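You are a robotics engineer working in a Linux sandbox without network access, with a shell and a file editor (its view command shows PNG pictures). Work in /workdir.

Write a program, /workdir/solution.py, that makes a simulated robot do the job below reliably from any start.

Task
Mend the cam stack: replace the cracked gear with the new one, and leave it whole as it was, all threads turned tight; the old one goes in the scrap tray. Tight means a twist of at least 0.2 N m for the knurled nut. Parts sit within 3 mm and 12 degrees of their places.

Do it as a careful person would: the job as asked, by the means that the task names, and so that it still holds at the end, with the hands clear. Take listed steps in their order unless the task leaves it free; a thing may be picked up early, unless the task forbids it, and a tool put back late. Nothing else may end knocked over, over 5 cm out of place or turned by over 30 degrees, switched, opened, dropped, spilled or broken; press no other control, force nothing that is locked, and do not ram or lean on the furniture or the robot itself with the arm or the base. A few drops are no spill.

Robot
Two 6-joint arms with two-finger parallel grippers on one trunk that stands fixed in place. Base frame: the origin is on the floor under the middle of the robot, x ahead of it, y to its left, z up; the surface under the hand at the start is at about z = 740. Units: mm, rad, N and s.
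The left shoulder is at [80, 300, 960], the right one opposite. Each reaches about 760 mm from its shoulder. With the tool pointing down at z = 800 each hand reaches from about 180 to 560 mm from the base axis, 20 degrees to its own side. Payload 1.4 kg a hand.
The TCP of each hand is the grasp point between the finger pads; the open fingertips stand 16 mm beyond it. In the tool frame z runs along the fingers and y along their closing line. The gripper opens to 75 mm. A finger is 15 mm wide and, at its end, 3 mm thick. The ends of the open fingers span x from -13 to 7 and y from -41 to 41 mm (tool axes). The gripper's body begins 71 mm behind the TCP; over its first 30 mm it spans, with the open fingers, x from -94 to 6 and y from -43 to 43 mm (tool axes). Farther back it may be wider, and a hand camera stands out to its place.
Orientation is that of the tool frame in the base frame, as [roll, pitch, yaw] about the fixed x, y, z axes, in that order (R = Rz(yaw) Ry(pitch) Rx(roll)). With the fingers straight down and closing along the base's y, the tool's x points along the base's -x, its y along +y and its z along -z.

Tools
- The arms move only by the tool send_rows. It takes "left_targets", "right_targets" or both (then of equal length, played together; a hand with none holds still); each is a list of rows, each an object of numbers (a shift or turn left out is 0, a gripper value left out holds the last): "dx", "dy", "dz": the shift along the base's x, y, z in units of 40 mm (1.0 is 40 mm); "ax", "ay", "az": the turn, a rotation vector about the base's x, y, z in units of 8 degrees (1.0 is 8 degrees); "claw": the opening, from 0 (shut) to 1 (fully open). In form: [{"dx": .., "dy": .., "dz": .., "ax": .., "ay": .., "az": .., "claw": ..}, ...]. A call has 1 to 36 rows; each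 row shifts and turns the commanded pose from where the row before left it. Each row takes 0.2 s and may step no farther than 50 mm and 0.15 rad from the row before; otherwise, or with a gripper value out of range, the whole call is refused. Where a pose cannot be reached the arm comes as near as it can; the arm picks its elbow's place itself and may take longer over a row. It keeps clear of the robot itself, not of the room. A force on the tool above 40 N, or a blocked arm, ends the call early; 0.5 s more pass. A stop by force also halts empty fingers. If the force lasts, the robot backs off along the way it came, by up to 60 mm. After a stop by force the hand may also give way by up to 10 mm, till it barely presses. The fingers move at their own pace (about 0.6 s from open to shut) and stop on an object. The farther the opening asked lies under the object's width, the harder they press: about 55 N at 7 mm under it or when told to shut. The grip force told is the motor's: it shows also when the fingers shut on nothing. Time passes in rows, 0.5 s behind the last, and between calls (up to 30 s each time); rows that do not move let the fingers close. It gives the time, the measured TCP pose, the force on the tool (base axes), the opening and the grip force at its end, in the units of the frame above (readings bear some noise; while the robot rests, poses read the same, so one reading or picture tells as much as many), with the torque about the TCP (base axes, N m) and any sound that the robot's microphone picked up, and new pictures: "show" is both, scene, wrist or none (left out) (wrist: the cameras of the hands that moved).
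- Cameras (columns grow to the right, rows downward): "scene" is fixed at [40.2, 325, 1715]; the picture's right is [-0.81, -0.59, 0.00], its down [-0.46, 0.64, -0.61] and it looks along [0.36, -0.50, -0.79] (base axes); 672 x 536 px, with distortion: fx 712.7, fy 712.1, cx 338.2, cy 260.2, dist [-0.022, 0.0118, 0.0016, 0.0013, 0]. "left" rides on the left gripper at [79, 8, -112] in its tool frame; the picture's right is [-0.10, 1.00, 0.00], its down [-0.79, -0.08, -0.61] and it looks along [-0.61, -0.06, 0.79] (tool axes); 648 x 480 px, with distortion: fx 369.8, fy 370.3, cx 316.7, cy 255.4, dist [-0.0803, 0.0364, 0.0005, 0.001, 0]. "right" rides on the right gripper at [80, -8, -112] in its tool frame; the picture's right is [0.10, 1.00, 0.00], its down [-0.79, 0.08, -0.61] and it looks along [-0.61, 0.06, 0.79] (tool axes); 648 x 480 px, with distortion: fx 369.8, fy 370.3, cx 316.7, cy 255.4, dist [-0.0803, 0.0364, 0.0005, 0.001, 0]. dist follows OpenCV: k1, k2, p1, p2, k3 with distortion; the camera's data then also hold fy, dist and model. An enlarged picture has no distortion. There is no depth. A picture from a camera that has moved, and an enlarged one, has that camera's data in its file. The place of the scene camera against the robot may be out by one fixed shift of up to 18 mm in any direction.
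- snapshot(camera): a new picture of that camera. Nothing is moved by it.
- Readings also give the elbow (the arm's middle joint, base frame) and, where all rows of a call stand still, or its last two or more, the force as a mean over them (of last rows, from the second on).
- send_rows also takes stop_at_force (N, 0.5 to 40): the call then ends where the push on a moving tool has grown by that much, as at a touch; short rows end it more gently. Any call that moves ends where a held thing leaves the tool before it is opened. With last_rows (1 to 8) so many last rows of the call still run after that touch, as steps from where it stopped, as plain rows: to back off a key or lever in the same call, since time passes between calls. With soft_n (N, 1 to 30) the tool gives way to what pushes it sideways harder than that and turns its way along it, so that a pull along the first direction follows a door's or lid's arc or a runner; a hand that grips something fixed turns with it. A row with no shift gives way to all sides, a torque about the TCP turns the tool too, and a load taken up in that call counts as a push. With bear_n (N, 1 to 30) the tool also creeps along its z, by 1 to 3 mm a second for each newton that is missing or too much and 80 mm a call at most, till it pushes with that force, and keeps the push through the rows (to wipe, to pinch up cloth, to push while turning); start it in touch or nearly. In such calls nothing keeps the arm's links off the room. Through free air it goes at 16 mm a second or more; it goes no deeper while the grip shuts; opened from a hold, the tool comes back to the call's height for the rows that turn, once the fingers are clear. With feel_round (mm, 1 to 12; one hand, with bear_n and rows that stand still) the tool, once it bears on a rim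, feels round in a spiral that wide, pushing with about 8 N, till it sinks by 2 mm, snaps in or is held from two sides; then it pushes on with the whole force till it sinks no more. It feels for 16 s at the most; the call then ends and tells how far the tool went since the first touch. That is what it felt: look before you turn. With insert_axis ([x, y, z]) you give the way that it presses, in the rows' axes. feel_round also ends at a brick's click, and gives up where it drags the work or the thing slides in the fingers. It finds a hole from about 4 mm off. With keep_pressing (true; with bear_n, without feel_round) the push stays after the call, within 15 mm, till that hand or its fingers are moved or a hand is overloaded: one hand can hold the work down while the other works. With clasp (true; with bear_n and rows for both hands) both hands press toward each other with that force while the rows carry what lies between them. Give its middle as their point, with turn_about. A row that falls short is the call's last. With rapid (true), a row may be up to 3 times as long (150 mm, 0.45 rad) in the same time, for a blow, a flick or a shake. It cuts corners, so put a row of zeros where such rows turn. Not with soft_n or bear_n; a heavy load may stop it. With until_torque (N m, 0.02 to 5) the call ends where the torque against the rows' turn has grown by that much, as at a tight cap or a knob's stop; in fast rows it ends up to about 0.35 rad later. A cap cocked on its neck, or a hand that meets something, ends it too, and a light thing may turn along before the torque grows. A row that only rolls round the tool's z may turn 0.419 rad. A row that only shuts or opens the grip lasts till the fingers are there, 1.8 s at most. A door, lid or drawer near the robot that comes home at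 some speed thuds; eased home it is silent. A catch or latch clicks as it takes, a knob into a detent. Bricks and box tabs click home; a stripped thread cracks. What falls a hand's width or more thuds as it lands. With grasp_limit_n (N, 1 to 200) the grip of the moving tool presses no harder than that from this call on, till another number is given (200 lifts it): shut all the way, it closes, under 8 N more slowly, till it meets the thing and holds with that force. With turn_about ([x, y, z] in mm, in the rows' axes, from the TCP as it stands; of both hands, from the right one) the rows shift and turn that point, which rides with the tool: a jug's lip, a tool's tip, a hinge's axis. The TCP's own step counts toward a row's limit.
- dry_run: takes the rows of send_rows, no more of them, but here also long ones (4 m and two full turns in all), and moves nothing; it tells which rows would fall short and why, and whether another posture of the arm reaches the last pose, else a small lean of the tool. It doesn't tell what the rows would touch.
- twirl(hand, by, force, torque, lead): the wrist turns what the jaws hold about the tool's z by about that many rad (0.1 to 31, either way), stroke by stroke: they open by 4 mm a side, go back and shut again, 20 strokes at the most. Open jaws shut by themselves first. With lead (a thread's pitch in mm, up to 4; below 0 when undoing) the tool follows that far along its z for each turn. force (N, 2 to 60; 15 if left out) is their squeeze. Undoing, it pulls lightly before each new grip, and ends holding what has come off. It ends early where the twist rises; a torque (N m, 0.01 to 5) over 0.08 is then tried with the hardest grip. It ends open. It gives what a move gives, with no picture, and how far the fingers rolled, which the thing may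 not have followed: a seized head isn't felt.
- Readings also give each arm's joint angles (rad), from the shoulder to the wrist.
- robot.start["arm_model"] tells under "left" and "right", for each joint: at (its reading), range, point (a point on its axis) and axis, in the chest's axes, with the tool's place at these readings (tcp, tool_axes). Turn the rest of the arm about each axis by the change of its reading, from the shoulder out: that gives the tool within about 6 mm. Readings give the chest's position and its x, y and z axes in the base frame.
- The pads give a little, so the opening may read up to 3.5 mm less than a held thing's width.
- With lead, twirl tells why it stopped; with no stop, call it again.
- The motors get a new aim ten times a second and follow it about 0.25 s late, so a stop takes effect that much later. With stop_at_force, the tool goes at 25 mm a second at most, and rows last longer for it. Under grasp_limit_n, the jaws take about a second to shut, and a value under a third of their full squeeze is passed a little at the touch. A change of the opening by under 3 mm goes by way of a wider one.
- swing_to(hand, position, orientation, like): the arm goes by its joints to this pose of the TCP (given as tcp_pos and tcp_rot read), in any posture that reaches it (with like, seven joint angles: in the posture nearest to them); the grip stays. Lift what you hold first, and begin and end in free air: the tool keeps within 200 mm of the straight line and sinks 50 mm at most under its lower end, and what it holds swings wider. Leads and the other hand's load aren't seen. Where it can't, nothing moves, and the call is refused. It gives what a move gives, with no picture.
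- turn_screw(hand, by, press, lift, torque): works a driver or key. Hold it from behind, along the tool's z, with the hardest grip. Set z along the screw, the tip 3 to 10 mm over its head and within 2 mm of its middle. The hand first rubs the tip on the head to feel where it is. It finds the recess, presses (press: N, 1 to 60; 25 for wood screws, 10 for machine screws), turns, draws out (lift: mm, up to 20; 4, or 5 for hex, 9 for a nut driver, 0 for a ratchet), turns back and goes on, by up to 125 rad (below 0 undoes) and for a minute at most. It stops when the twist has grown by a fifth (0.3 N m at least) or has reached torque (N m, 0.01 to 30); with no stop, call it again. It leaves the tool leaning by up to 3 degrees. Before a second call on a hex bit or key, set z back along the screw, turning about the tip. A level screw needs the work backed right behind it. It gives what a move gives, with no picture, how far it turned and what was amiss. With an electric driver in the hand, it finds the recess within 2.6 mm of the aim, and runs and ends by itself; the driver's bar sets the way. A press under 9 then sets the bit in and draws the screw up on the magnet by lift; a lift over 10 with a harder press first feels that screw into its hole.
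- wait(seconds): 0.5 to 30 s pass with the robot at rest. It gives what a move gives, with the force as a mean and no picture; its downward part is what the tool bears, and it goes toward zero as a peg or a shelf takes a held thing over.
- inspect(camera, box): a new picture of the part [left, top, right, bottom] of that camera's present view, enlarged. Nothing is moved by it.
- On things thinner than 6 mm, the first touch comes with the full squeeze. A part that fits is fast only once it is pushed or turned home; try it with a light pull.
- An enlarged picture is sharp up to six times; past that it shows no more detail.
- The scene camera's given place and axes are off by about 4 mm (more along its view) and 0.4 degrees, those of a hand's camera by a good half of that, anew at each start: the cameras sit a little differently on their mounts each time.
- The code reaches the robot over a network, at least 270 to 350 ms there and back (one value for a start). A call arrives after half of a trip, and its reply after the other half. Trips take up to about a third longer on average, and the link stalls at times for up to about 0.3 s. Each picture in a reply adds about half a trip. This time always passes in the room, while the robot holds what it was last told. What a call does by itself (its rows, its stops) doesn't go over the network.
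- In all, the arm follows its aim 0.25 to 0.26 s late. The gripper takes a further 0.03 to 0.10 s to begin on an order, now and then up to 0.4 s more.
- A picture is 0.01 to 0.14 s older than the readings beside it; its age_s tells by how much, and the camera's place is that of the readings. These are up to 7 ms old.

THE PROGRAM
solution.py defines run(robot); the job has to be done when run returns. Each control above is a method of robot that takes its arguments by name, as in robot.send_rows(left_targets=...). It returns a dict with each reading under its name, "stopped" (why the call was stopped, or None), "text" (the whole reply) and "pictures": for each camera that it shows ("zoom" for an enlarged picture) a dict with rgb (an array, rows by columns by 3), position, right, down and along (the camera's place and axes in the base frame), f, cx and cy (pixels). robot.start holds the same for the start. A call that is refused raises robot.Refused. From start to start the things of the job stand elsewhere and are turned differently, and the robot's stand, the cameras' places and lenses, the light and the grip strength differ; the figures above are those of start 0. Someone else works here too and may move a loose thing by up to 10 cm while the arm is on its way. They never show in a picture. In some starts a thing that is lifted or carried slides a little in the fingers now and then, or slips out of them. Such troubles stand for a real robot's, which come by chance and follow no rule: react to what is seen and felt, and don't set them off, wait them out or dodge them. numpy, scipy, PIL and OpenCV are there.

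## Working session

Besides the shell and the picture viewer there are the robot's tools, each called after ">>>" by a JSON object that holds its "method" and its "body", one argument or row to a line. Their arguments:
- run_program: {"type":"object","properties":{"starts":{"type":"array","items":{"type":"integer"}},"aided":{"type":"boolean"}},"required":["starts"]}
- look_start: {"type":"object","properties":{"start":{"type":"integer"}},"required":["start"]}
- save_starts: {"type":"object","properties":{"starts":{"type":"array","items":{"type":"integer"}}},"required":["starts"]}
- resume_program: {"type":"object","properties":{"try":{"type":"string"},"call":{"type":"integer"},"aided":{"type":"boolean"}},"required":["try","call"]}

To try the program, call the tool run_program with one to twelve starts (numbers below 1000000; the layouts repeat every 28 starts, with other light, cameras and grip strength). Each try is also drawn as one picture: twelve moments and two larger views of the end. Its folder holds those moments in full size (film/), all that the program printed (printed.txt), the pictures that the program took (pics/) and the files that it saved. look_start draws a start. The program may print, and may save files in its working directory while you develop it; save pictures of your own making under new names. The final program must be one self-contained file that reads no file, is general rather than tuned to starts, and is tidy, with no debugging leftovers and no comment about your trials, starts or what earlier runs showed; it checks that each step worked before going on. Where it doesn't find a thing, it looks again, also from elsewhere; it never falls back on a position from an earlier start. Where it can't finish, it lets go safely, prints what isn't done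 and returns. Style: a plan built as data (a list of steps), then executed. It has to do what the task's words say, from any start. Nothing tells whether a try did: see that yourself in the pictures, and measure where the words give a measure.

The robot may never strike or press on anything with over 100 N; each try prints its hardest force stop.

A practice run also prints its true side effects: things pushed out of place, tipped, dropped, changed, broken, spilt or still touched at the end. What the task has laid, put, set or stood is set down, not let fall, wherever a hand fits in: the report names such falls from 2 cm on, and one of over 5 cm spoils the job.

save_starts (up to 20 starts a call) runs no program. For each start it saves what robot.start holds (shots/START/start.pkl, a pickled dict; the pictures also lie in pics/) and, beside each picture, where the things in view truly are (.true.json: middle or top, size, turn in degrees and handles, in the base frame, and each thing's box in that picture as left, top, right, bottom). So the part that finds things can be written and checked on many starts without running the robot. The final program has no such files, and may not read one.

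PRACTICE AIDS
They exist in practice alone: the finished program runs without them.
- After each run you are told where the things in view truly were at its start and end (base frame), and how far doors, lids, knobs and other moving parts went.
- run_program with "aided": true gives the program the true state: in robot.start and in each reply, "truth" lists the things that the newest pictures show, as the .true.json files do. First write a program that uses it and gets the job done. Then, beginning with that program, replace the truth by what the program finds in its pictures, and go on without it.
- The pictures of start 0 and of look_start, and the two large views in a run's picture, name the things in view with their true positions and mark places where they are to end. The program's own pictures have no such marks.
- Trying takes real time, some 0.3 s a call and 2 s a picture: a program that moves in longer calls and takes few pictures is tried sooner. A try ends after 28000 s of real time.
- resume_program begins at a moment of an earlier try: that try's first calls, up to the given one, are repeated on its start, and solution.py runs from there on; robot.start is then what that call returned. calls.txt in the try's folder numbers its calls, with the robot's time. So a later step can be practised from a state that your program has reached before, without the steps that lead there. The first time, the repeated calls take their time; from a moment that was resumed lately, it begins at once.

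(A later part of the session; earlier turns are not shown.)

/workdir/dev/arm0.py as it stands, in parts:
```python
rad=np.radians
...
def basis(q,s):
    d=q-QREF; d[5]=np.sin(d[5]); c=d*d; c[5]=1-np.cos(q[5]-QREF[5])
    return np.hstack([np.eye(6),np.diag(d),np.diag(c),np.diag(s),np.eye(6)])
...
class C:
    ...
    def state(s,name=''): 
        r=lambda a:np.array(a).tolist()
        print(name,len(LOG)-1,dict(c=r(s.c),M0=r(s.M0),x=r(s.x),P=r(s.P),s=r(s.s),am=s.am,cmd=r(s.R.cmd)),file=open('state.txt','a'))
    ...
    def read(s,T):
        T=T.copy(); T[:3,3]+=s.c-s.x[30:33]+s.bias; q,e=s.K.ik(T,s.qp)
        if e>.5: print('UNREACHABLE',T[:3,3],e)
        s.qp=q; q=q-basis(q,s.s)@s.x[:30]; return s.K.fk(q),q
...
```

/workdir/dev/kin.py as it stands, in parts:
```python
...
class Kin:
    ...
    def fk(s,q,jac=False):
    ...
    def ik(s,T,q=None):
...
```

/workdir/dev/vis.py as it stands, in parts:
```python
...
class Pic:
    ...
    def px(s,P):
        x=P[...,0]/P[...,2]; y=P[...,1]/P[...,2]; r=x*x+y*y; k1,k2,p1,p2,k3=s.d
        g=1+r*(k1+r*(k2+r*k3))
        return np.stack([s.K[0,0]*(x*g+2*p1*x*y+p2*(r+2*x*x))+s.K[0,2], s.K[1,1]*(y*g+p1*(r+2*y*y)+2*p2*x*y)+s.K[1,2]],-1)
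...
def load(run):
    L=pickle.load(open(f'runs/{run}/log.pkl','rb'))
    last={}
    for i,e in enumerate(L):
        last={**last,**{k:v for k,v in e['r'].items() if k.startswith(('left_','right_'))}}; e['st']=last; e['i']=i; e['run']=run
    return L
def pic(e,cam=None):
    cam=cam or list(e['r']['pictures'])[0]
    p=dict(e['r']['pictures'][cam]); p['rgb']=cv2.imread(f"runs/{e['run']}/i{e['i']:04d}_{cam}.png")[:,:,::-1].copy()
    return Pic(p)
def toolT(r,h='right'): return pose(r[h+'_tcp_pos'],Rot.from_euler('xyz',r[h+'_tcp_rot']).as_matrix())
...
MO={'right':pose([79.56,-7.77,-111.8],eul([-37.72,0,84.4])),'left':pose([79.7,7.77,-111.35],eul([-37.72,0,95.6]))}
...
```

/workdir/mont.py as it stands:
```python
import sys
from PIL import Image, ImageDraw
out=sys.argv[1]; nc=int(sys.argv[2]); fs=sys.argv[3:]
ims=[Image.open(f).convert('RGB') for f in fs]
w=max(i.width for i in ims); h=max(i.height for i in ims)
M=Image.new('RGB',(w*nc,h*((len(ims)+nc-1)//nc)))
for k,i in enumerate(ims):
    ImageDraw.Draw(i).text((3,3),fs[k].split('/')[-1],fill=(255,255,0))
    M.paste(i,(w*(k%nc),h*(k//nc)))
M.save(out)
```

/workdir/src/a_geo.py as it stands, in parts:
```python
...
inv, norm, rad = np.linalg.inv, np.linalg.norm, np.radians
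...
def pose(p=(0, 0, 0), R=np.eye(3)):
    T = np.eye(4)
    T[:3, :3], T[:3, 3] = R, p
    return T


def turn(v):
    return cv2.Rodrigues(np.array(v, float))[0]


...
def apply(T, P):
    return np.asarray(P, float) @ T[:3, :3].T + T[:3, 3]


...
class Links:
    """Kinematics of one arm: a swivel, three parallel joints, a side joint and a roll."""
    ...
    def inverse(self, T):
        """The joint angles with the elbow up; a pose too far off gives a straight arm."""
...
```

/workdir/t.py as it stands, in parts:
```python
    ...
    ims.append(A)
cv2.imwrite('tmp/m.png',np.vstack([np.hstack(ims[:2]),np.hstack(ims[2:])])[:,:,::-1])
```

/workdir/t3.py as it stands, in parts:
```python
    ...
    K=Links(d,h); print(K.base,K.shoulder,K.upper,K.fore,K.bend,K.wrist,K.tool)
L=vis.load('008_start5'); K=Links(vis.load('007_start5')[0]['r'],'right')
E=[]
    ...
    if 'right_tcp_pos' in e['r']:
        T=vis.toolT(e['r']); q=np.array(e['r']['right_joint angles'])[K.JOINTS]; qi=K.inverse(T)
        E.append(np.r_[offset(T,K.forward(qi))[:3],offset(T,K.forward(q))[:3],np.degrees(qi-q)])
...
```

```bash
cd /workdir && cat > t4.py <<'E'
import sys,pickle,json,ast; sys.path.insert(0,'src'); sys.path.insert(0,'dev')
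from a_geo import *
import vis
from vis import load,pic,MO
from kin import Kin
np.set_printoptions(precision=2,suppress=True,linewidth=200)
exec(open('dev/arm0.py').read().split('class C')[0])
L=load('008_start5')
S={l.split()[0]:ast.literal_eval(l[l.index('{'):]) for l in open('runs/008_start5/state.txt')}
K=Kin(S['end']['am'],'right')
def cam(e,st):
    st=S[st]; x=np.array(st['x']); p=pic(e); q,_=K.ik(p.T@inv(MO['right']),np.array(e['st']['right_joint angles'])[vis.JI])
    T=K.fk(q+basis(q,np.array(st['s']))@x[:30]); T[:3,3]+=x[30:33]-st['c']
    return p,T@np.array(st['M0'])@pose(x[33:36],turn(x[36:39]))
def rect(p,T,c,z,R=32,s=10):
    g=np.arange(-R*s,R*s)/s; X,Y=np.meshgrid(g,-g); P=np.stack([X+c[0],Y+c[1],X*0+z],-1)
    uv=p.px(apply(inv(T),P)).astype(np.float32); im=cv2.remap(p.rgb,uv[...,0],uv[...,1],cv2.INTER_CUBIC)
    for k in range(-30,31,5):
        for j in range(-30,31,5): cv2.circle(im,(R*s+k*s,R*s+j*s),1,(0,255,255),-1)
    return im
if __name__=='__main__':
  print([(e['i'],e['name']) for e in L if e['name']=='inspect'])
  ims=[]
  for i,st,z in ((15,'grip0',850),(15,'grip0',858),(36,'grip1',840),(57,'grip2',830),(78,'grip3',820),(99,'grip4',810),(120,'grip5',800),(163,'end',790),(156,'above7',848)):
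    p,T=cam(L[i],st); ims.append(rect(p,T,(0,0),z))
  cv2.imwrite('tmp/m.png',np.vstack([np.hstack(ims[k:k+3]) for k in (0,3,6)])[:,:,::-1])
E
python3 t4.py
```

```text
[(9, 'inspect'), (15, 'inspect'), (18, 'inspect'), (21, 'inspect'), (25, 'inspect'), (30, 'inspect'), (36, 'inspect'), (39, 'inspect'), (42, 'inspect'), (46, 'inspect'), (51, 'inspect'), (57, 'inspect'), (60, 'inspect'), (63, 'inspect'), (67, 'inspect'), (72, 'inspect'), (78, 'inspect'), (81, 'inspect'), (84, 'inspect'), (88, 'inspect'), (93, 'inspect'), (99, 'inspect'), (102, 'inspect'), (105, 'inspect'), (109, 'inspect'), (114, 'inspect'), (120, 'inspect'), (123, 'inspect'), (126, 'inspect'), (130, 'inspect'), (135, 'inspect'), (141, 'inspect'), (144, 'inspect'), (147, 'inspect'), (151, 'inspect'), (156, 'inspect'), (163, 'inspect')]
```

View /workdir/tmp/m.png

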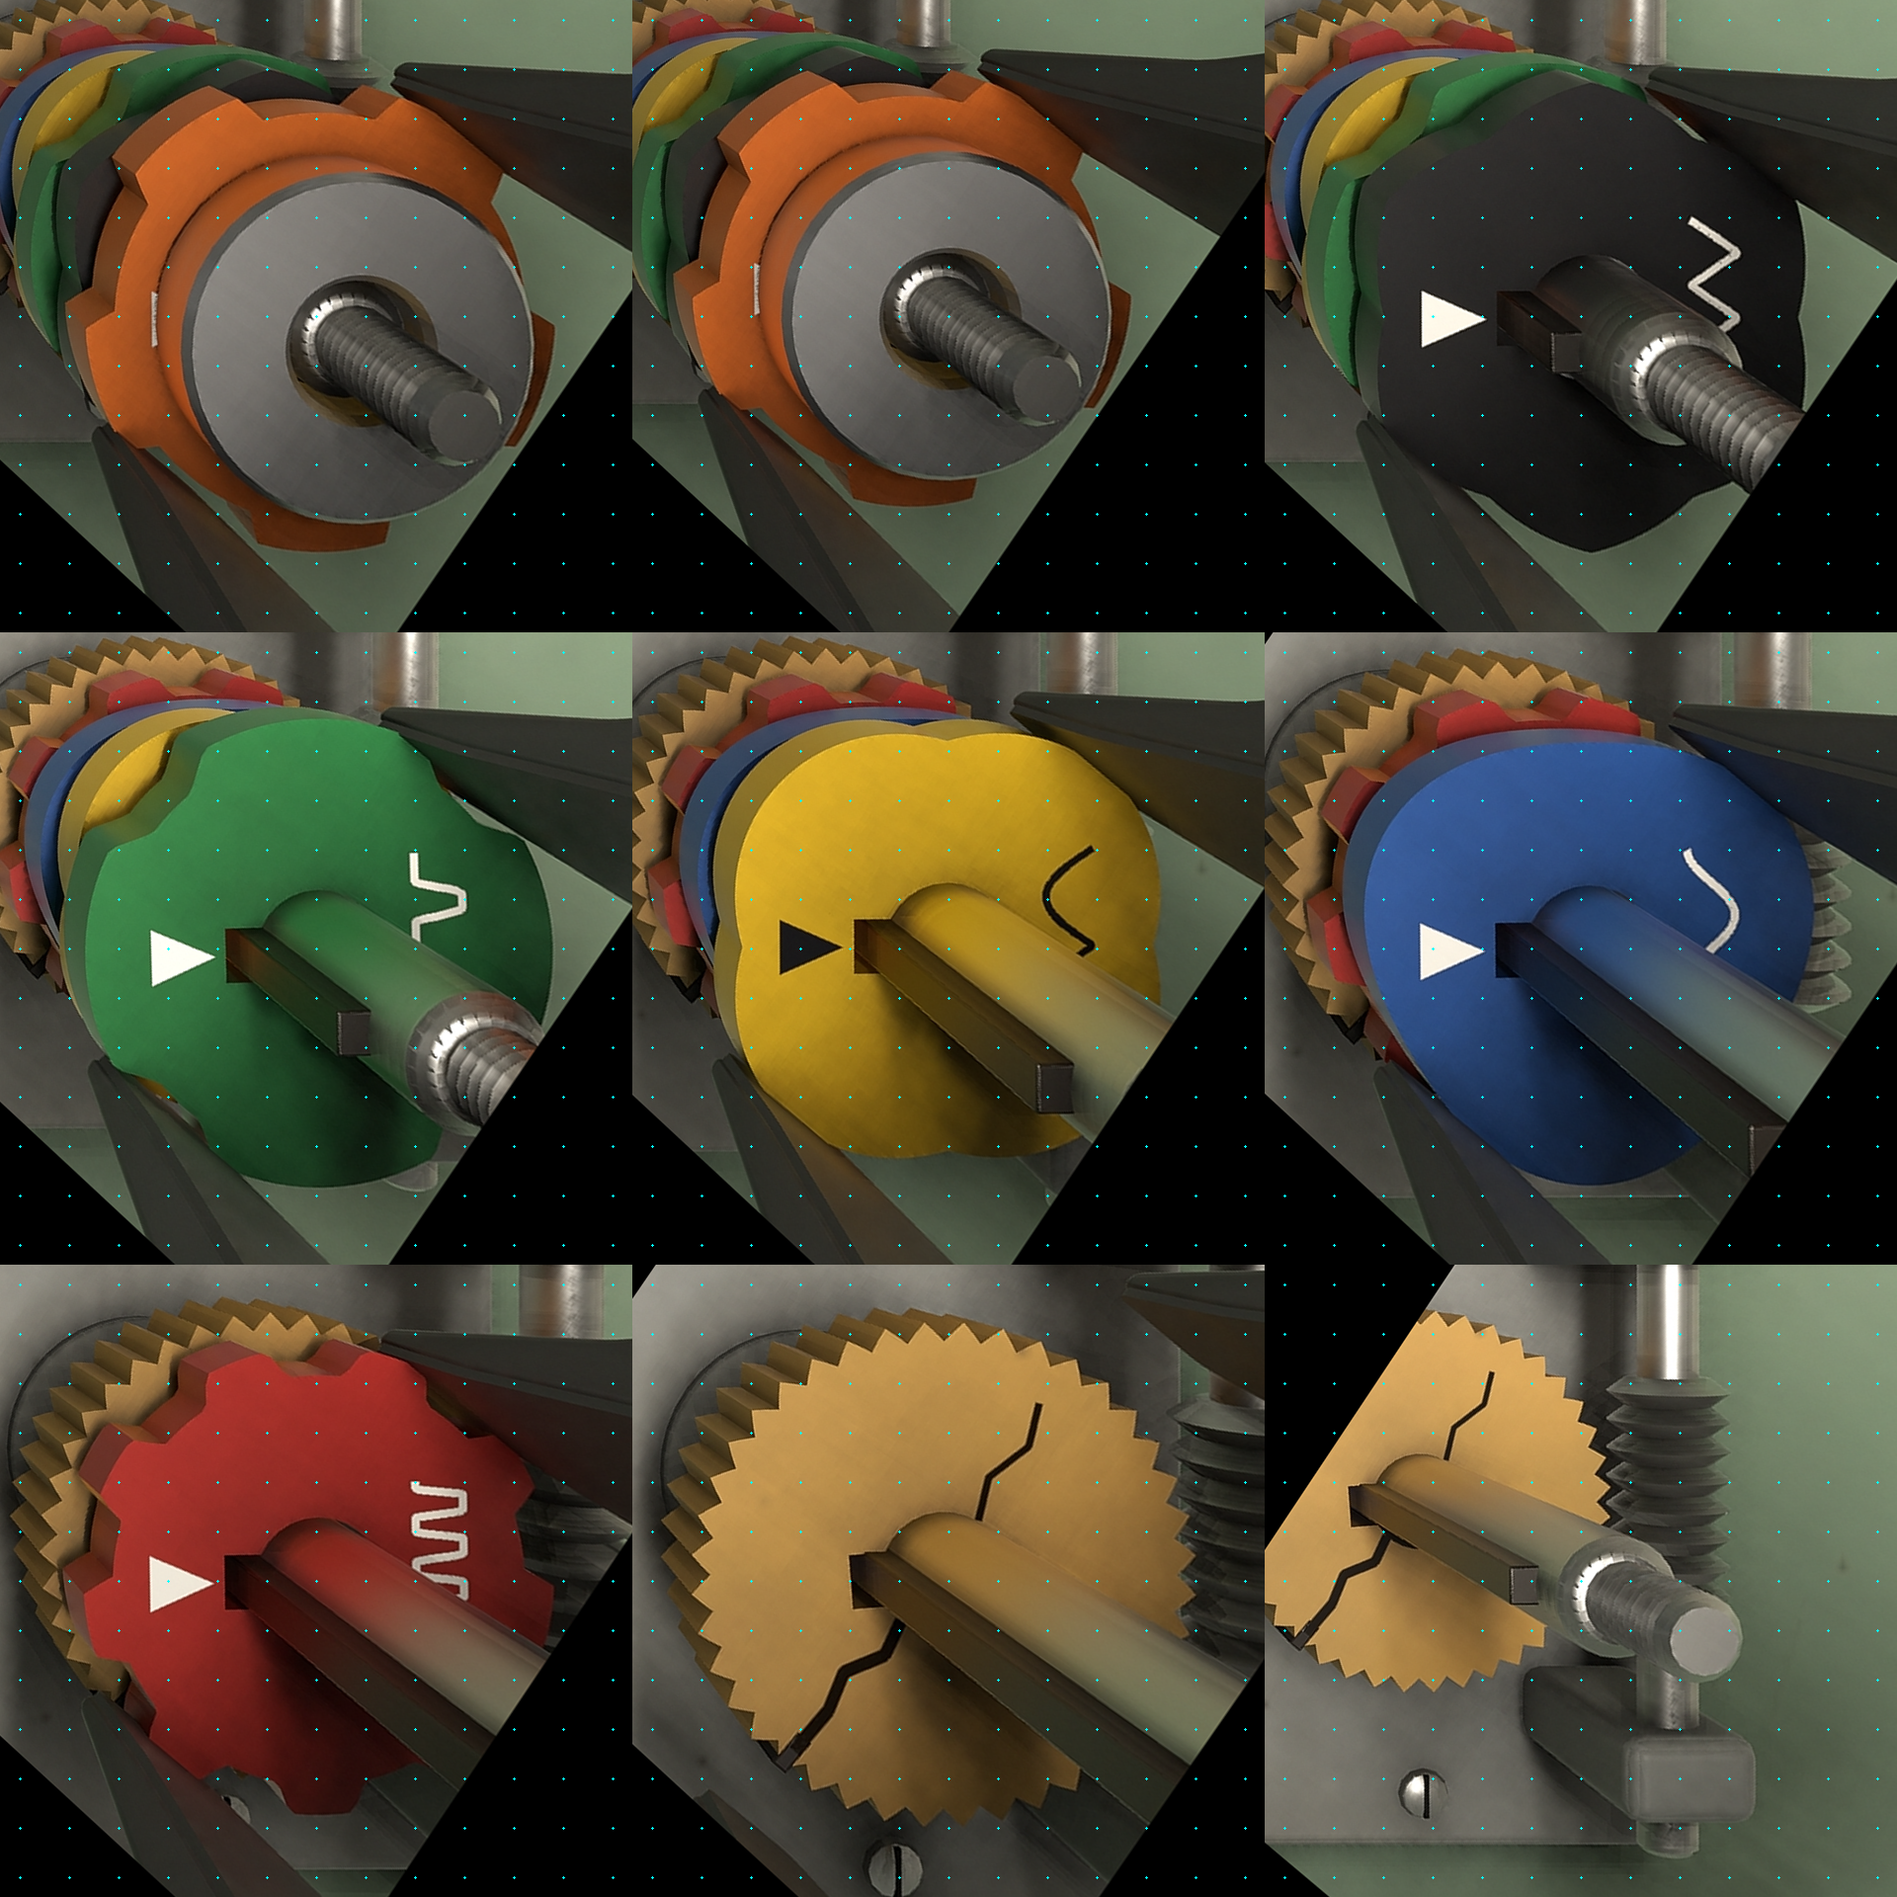

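```bash
cd /workdir && cat > t5.py <<'E'
from t4 import *
def polar(p,T,c,z,yaw=0,r0=18,r1=28,s=25):
    th=rad(np.arange(0,360,.2)+yaw); r=np.arange(r1,r0,-1/s); P=np.stack([c[0]+r[:,None]*np.cos(th),c[1]+r[:,None]*np.sin(th),np.full((len(r),len(th)),z)],-1)
    uv=p.px(apply(inv(T),P)).astype(np.float32); im=cv2.remap(p.rgb,uv[...,0],uv[...,1],cv2.INTER_CUBIC)
    im=(255*(im/255.)**.6).astype(np.uint8)
    for k in range(0,1800,50):
        for j in range(0,len(r),s): cv2.circle(im,(k,j),2 if k%450==0 else 1,(0,255,255),-1)
    return im
ims=[]
for i,st,z,c,yaw in ((15,'grip0',850,(.4,-.7),1),(36,'grip1',840,(.9,-.3),1),(57,'grip2',830,(.2,-.5),1),(78,'grip3',820,(0,0),1),(99,'grip4',810,(.7,-.3),1),(120,'grip5',800,(.2,-.3),1),(163,'end',790,(.7,-.3),4)):
    p,T=cam(L[i],st); ims.append(polar(p,T,c,z,yaw))
cv2.imwrite('tmp/m.png',np.vstack(ims)[:,:,::-1])
E
python3 t5.py
```

```text
(no output)
```

View /workdir/tmp/m.png

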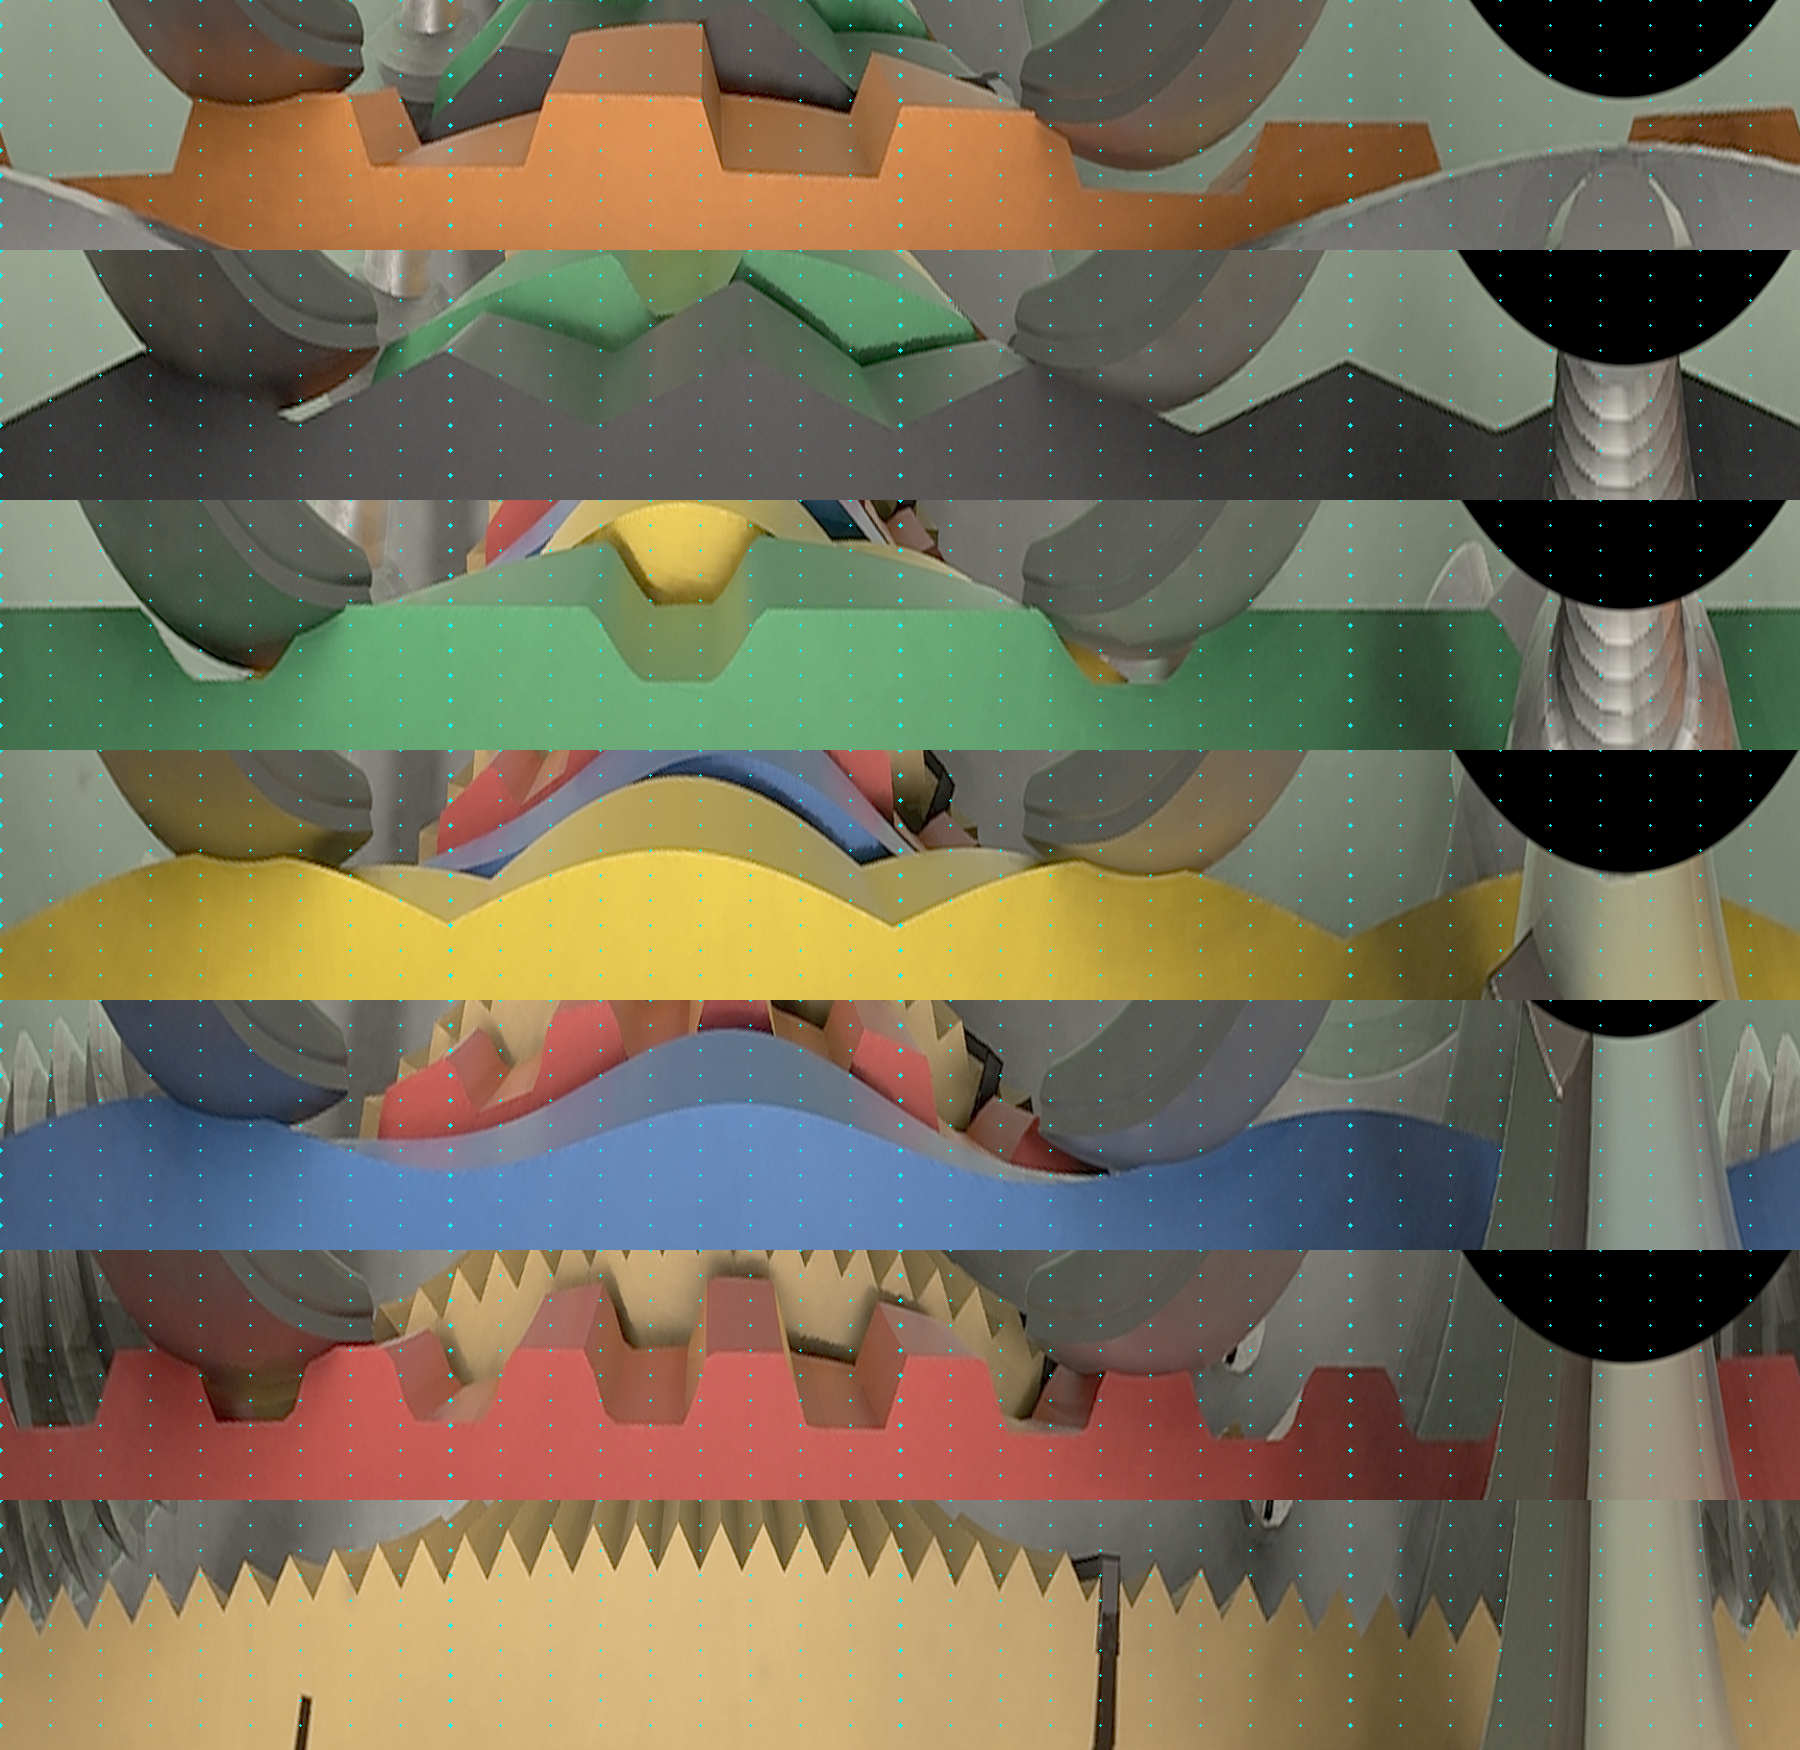

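```bash
cd /workdir && cat > t6.py <<'E'
import sys,pickle,json; sys.path.insert(0,'src'); sys.path.insert(0,'dev')
from a_geo import *
import vis
np.set_printoptions(precision=2,suppress=True,linewidth=200)
for run in ('004_start10','004_start5'):
    L=vis.load(run); K=Links(L[0]['r'],'right'); cmd=vis.toolT(L[0]['r']); qc=K.inverse(cmd); qr=qc
    for e in L[1:]:
        if e['name']!='send_rows': continue
        path=[]
        for row in e['kw']['right_targets']:
            g=lambda ks:np.array([row.get(k,0) for k in ks])
            cmd=pose(cmd[:3,3]+40*g(('dx','dy','dz')),turn(rad(8*g(('ax','ay','az'))))@cmd[:3,:3]); path.append(K.inverse(cmd))
        q=K.inverse(vis.toolT(e['r'])); last=path[-3]-(path[-4] if len(path)>3 else qc); qc=path[-1]
        if 'out of reach' in e['r']['text']: print('cut'); break
        print(e['i'],'last row',np.degrees(last),'lag',np.degrees(qc-q),'moved',np.degrees(q-qr) if len(path)==3 else '', cmd[:3,3]-vis.toolT(e['r'])[:3,3]); qr=q
E
python3 t6.py
```

```text
1 last row [ 1.7   3.47 -1.65 -1.76  0.03  1.7 ] lag [ 0.15  0.71 -0.72  0.12  0.49  0.12] moved  [ 2.4  0.7 -1.5]
3 last row [-0.88  3.7  -2.31 -1.39  0.   -0.88] lag [-0.2   0.95 -1.32  0.46  0.5  -0.24] moved  [ 4.4 -1.2 -0.9]
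5 last row [-0.77  3.54 -5.85  2.32  0.   -0.77] lag [-0.29  0.54 -0.73  0.7   0.19 -0.38] moved  [ 0.9 -2.7 -0.5]
7 last row [-0.41 -0.85  1.39 -0.54  0.    5.59] lag [-0.05 -0.79  0.76 -0.43  0.14  0.59] moved  [-0.4 -0.6  2. ]
9 last row [-0.76  2.67 -4.96  2.29  0.    4.24] lag [-0.16  1.09 -1.37  0.91 -0.13  0.12] moved  [ 1.4 -0.4 -1.9]
11 last row [ 0.04 -1.14  1.88 -0.74  0.    5.88] lag [-0.03 -0.48  0.15 -0.04  0.04  0.3 ] moved  [ 0.3 -0.3  2.8]
13 last row [ 0.24 -1.43  2.36 -0.94  0.   -6.43] lag [ 0.18 -0.57  0.47 -0.45 -0.06 -0.15] moved  [-0.2  1.6  2. ]
15 last row [-1.15 -1.7   3.25 -1.55  0.    5.52] lag [-0.07 -1.08  1.46 -1.11 -0.08  0.35] moved  [-1.5 -0.6  0.5]
17 last row [-0.74 -0.52  2.42 -1.9   0.    5.93] lag [-0.04 -0.43  0.53 -0.56 -0.03  0.28] moved  [0.  0.1 0.2]
19 last row [ 2.15  1.59 -0.09 -1.49  0.    8.82] lag [ 0.16  0.19  0.09 -0.4   0.02  0.25] moved  [ 0.2  1.3 -1.7]
21 last row [ 1.11 -3.5   5.38 -6.24  2.51  0.64] lag [ 0.18 -0.31  0.25 -0.33  0.34  0.32] moved  [0.4 0.6 0.9]
23 last row [-0.86  5.41 -8.18  8.38 -2.18 -1.3 ] lag [-0.14  0.65 -0.74  0.53 -0.25 -0.14] moved  [ 0.6  0.  -0.9]
25 last row [ 1.35 -0.52  0.23 -0.94  1.5   7.58] lag [ 0.33 -0.82  0.56 -0.59  0.31  0.63] moved  [0.2 2.  3.1]
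27 last row [ 1.33 -0.76 -3.58  4.15  3.33  1.28] lag [ 0.33 -0.67  0.12  0.13  0.44  0.66] moved  [-0.8  0.9  4.1]
29 last row [-3.33  1.3  -1.14  0.86 -2.3  -8.3 ] lag [-0.15  0.24 -0.02  0.2  -0.18 -0.27] moved  [-0.7 -1.  -1.3]
31 last row [-0.76  2.71 -4.27  1.56  0.    4.24] lag [-0.24  0.32 -0.28  0.25 -0.11  0.27] moved  [ 0.6 -1.3 -1. ]
34 last row [-0.04  0.29 -0.5   0.21  0.   -0.04] lag [-0.2   0.25  0.03  0.   -0.11  0.3 ] moved [-0.07  0.35 -0.81  0.46 -0.   -0.07] [ 0.3 -1.1 -1.9]
35 last row [-0.04  0.29 -0.5   0.21  0.   -0.04] lag [-0.21  0.18 -0.03  0.03 -0.16  0.18] moved [-0.03  0.36 -0.44  0.18  0.05  0.08] [ 0.4 -1.  -1.1]
36 last row [-0.04  0.29 -0.51  0.22  0.   -0.04] lag [-0.16  0.05  0.36 -0.12 -0.11  0.23] moved [-0.09  0.42 -0.9   0.37 -0.05 -0.09] [-0.5 -1.  -1.8]
37 last row [-0.04  0.29 -0.51  0.22  0.   -0.04] lag [-0.16  0.06  0.15 -0.07 -0.06  0.23] moved [-0.03  0.29 -0.3   0.17 -0.05 -0.03] [ 0.2 -1.  -1. ]
38 last row [ 0.04 -0.29  0.51 -0.22  0.    0.04] lag [-0.11 -0.23  0.68 -0.31 -0.06  0.17] moved [-0.02 -0.   -0.02  0.02  0.    0.09] [-0.9 -0.9 -1.1]
39 last row [ 0.04 -0.29  0.51 -0.22  0.    0.04] lag [-0.11 -0.39  0.39 -0.18 -0.1   0.28] moved [ 0.04 -0.13  0.8  -0.35  0.04 -0.08] [-0.1 -0.5  1.3]
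40 last row [ 0.04 -0.29  0.5  -0.21  0.    0.04] lag [-0.12 -0.68  0.64 -0.48 -0.08  0.27] moved [ 0.05 -0.01  0.25  0.09 -0.02  0.05] [ 0.4 -0.5  2.2]
41 last row [ 0.04 -0.29  0.5  -0.21  0.    0.04] lag [-0.1  -0.56  0.42 -0.37 -0.08  0.29] moved [ 0.01 -0.4   0.72 -0.32 -0.    0.01] [ 0.7 -0.2  2.3]
42 last row [ 0.04 -0.28  0.49 -0.21  0.    0.04] lag [-0.06 -0.84  0.91 -0.58 -0.08  0.33] moved [0. 0. 0. 0. 0. 0.] [-0.3 -0.2  2.3]
43 last row [ 0.04 -0.28  0.49 -0.2   0.    0.04] lag [-0.03 -0.69  0.51 -0.43 -0.13  0.25] moved [ 0.01 -0.43  0.89 -0.35  0.05  0.12] [0.4 0.4 2.9]
44 last row [-0.04  0.28 -0.49  0.2   0.   -0.04] lag [-0.03 -0.51  0.45 -0.45 -0.07  0.25] moved [-0.04  0.1  -0.43  0.22 -0.05 -0.04] [0.6 0.3 1.8]
45 last row [-0.04  0.28 -0.49  0.21  0.   -0.04] lag [-0.05 -0.18  0.28 -0.19 -0.04  0.22] moved [-0.01 -0.05 -0.33 -0.06 -0.03 -0.01] [ 0.  -0.2  0.1]
46 last row [ 0.12  0.09 -0.16  0.07  0.    0.12] lag [ 0.01 -0.11  0.38 -0.21 -0.09  0.29] moved [ 0.05  0.02 -0.26  0.08  0.05  0.05] [-0.6  0.3 -0.8]
47 last row [ 0.12  0.09 -0.16  0.07  0.    0.12] lag [ 0.07 -0.06  0.35 -0.22 -0.09  0.35] moved [ 0.06  0.05 -0.13  0.08  0.    0.06] [-0.6  0.8 -1. ]
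48 last row [ 0.12  0.09 -0.16  0.07  0.    0.12] lag [ 0.09  0.03  0.2  -0.09 -0.06  0.31] moved [ 0.11  0.   -0.01 -0.06 -0.03  0.16] [-0.6  0.8 -1. ]
49 last row [ 0.12  0.09 -0.16  0.07  0.    0.12] lag [ 0.2  -0.14  0.57 -0.3  -0.06  0.42] moved [ 0.    0.26 -0.54  0.28  0.    0.  ] [-1.4  1.5 -1.4]
50 last row [-0.12 -0.09  0.16 -0.07  0.   -0.12] lag [ 0.07 -0.24  0.75 -0.38 -0.06  0.29] moved [ 0.01  0.01 -0.02  0.01  0.    0.01] [-1.4  0.4 -1.4]
51 last row [-0.12 -0.09  0.16 -0.07  0.   -0.12] lag [ 0.04 -0.31  0.88 -0.43 -0.06  0.14] moved [-0.08 -0.02  0.04 -0.02  0.    0.03] [-1.6  0.  -1.4]
52 last row [-0.12 -0.09  0.16 -0.07  0.   -0.12] lag [-0.06 -0.39  1.03 -0.45 -0.16  0.04] moved [-0.02 -0.02  0.01 -0.05  0.1  -0.02] [-1.9 -0.6 -1.4]
53 last row [-0.12 -0.09  0.16 -0.07  0.   -0.12] lag [-0.03 -0.51  0.98 -0.55 -0.04  0.07] moved [-0.15  0.04  0.2   0.03 -0.12 -0.15] [-1.2 -0.5 -0.4]
54 last row [-0.12 -0.09  0.16 -0.07  0.   -0.12] lag [-0.12 -0.66  1.17 -0.69 -0.09 -0.01] moved [-0.04  0.06 -0.03  0.07  0.05 -0.04] [-1.1 -1.  -0.1]
55 last row [-0.12 -0.09  0.16 -0.07  0.   -0.12] lag [-0.13 -0.7   1.23 -0.72 -0.1  -0.02] moved [-0.11 -0.05  0.09 -0.04  0.   -0.11] [-1.2 -1.1 -0.1]
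56 last row [ 0.12  0.09 -0.16  0.07  0.    0.12] lag [-0.06 -0.58  1.04 -0.63 -0.09  0.04] moved [ 0.06 -0.02  0.04 -0.02 -0.    0.06] [-1.  -0.5 -0.1]
57 last row [ 0.12  0.09 -0.16  0.07  0.    0.12] lag [ 0.02 -0.48  0.83 -0.53 -0.1   0.24] moved [ 0.04 -0.02  0.05 -0.03  0.   -0.08] [-0.8  0.3 -0. ]
58 last row [ 0.   -0.   -0.22  0.22  0.    0.  ] lag [ 0.   -0.43  0.55 -0.3  -0.1   0.22] moved [ 0.02 -0.05  0.06 -0.01 -0.    0.02] [-0.6  0.2  0.9]
59 last row [ 0.   -0.   -0.22  0.23  0.    0.  ] lag [ 0.04 -0.42  0.94 -0.38 -0.06  0.26] moved [-0.04 -0.01 -0.62  0.31 -0.04 -0.04] [-1.9  0.  -0.8]
60 last row [ 0.   -0.   -0.23  0.23  0.    0.  ] lag [ 0.04 -0.43  0.74 -0.18 -0.06  0.26] moved [ 0.    0.   -0.02  0.02  0.    0.  ] [-1.9  0.   0.1]
61 last row [ 0.    0.   -0.23  0.23  0.    0.  ] lag [ 0.03 -0.46  0.62 -0.24 -0.04  0.25] moved [ 0.01  0.03 -0.11  0.29 -0.02  0.01] [-1.1  0.1  0.8]
62 last row [ 0.   -0.    0.23 -0.23  0.    0.  ] lag [ 0.01 -0.51  0.93 -0.5  -0.04  0.23] moved [ 0.02  0.05 -0.08  0.04 -0.    0.02] [-1.2 -0.1 -0.2]
63 last row [ 0.    0.    0.23 -0.23  0.    0.  ] lag [-0.04 -0.48  1.1  -0.65 -0.14  0.18] moved [ 0.05 -0.03  0.05 -0.08  0.1   0.05] [-1.3 -0.2 -1.1]
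64 last row [ 0.    0.    0.22 -0.23  0.    0.  ] lag [-0.03 -0.38  1.11 -0.66 -0.09  0.19] moved [-0.01 -0.09  0.21 -0.22 -0.05 -0.01] [-1.4 -0.3 -1.9]
65 last row [ 0.    0.    0.22 -0.22  0.    0.  ] lag [-0.01 -0.47  0.86 -0.57 -0.1   0.21] moved [-0.02  0.09  0.48 -0.31  0.   -0.02] [-0.7  0.1 -0.2]
66 last row [ 0.    0.    0.22 -0.22  0.    0.  ] lag [-0.04 -0.48  0.99 -0.79 -0.15  0.18] moved [ 0.03  0.01  0.09 -0.    0.05  0.03] [-0.3  0.1 -0.7]
67 last row [ 0.    0.01  0.22 -0.22  0.    0.  ] lag [-0.1  -0.51  1.13 -0.81 -0.09  0.18] moved [ 0.06  0.04  0.07 -0.21 -0.05 -0.  ] [-0.6 -0.6 -1.1]
68 last row [ 0.   -0.01 -0.22  0.22  0.    0.  ] lag [-0.02 -0.45  0.86 -0.6  -0.1   0.2 ] moved [-0.07 -0.07  0.05  0.02  0.   -0.02] [-0.6  0.  -0.4]
69 last row [ 0.   -0.   -0.22  0.22  0.    0.  ] lag [-0.02 -0.45  0.64 -0.38 -0.1   0.2 ] moved [0. 0. 0. 0. 0. 0.] [-0.6  0.   0.6]
1 last row [ 0.74  4.11 -2.97 -1.24  0.05  0.76] lag [ 0.1   0.45 -0.27 -0.04  0.02  0.19] moved  [ 0.6  1.2 -1.8]
3 last row [-1.02  3.63 -2.52 -1.11  0.   -1.02] lag [-0.31  0.56 -0.43 -0.14 -0.02 -0.22] moved  [ 2.9 -0.9 -2.2]
5 last row [-0.91  3.88 -6.73  2.85  0.   -0.91] lag [-0.2   0.81 -0.84  0.27 -0.03 -0.23] moved  [ 2.1 -0.6 -2.4]
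7 last row [-0.35 -1.03  1.76 -0.73  0.    5.65] lag [-0.16 -0.49  0.34 -0.27 -0.07  0.18] moved  [ 0.7 -0.7  2. ]
9 last row [-0.84  3.01 -5.75  2.74  0.    4.16] lag [-0.17  0.88 -1.34  0.58 -0.07  0.22] moved  [ 2.5 -0.1 -1. ]
11 last row [ 0.1  -1.25  2.13 -0.88  0.    5.94] lag [-0.05 -0.3   0.12 -0.05 -0.07  0.56] moved  [ 0.5 -0.1  1.8]
cut
```

```bash
cd /workdir && cat > t7.py <<'E'
from t4 import *
print(np.array(S['end']['x'])[:30].reshape(5,6)*57.3, np.array(S['end']['x'])[30:])
ims=[]
for i,st,z,c in ((25,'up0',758,(-145,-110)),(46,'up1',750,(-72,-176)),(67,'up2',750,(-144,-178))):
    p,T=cam(L[i],st); ims.append(rect(p,T,c,z))
L7=load('007_start5'); S.update({'n':ast.literal_eval([l[l.index('{'):] for l in open('runs/007_start5/state.txt')][1])})
p,T=cam(L7[75],'n'); ims.append(rect(p,T,(0,0),884.5,16,20))
p,T=cam(L7[79],'n'); ims.append(rect(p,T,(2,2),904.5,16,20))
L5=load('005_start10'); 
p,T=cam(L[26-1],'up0'); p=pic(L[155]); p,T=cam(L[155],'above7'); ims.append(rect(p,T,(-70,-108),755,16,20))
cv2.imwrite('tmp/m.png',np.vstack([np.hstack(ims[k:k+3]) for k in (0,3)])[:,:,::-1])
E
python3 t7.py; python3 mont.py tmp/m2.png 4 shots/{0,1,2,3,4,6,7,8,9,11,12,13,14,15,18,22}/pics/000_right.png && python3 -c "
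from PIL import Image
i=Image.open('tmp/m2.png'); i.resize((i.width*3//4,i.height*3//4)).save('tmp/m2.png')"
```

```text
[[ 1.03 -0.69  0.13 -4.05  1.68  0.52]
 [ 0.86  0.43 -0.37 -0.02 -1.49 -0.22]
 [ 0.05 -0.03 -0.11  0.15 -0.06 -0.21]
 [-0.09 -0.02  0.    0.01 -0.03 -0.05]
 [-0.02 -0.01  0.01  0.02  0.01  0.01]] [-13.69  -3.77   0.04  -0.01   0.76   0.65   0.01  -0.    -0.  ]
```

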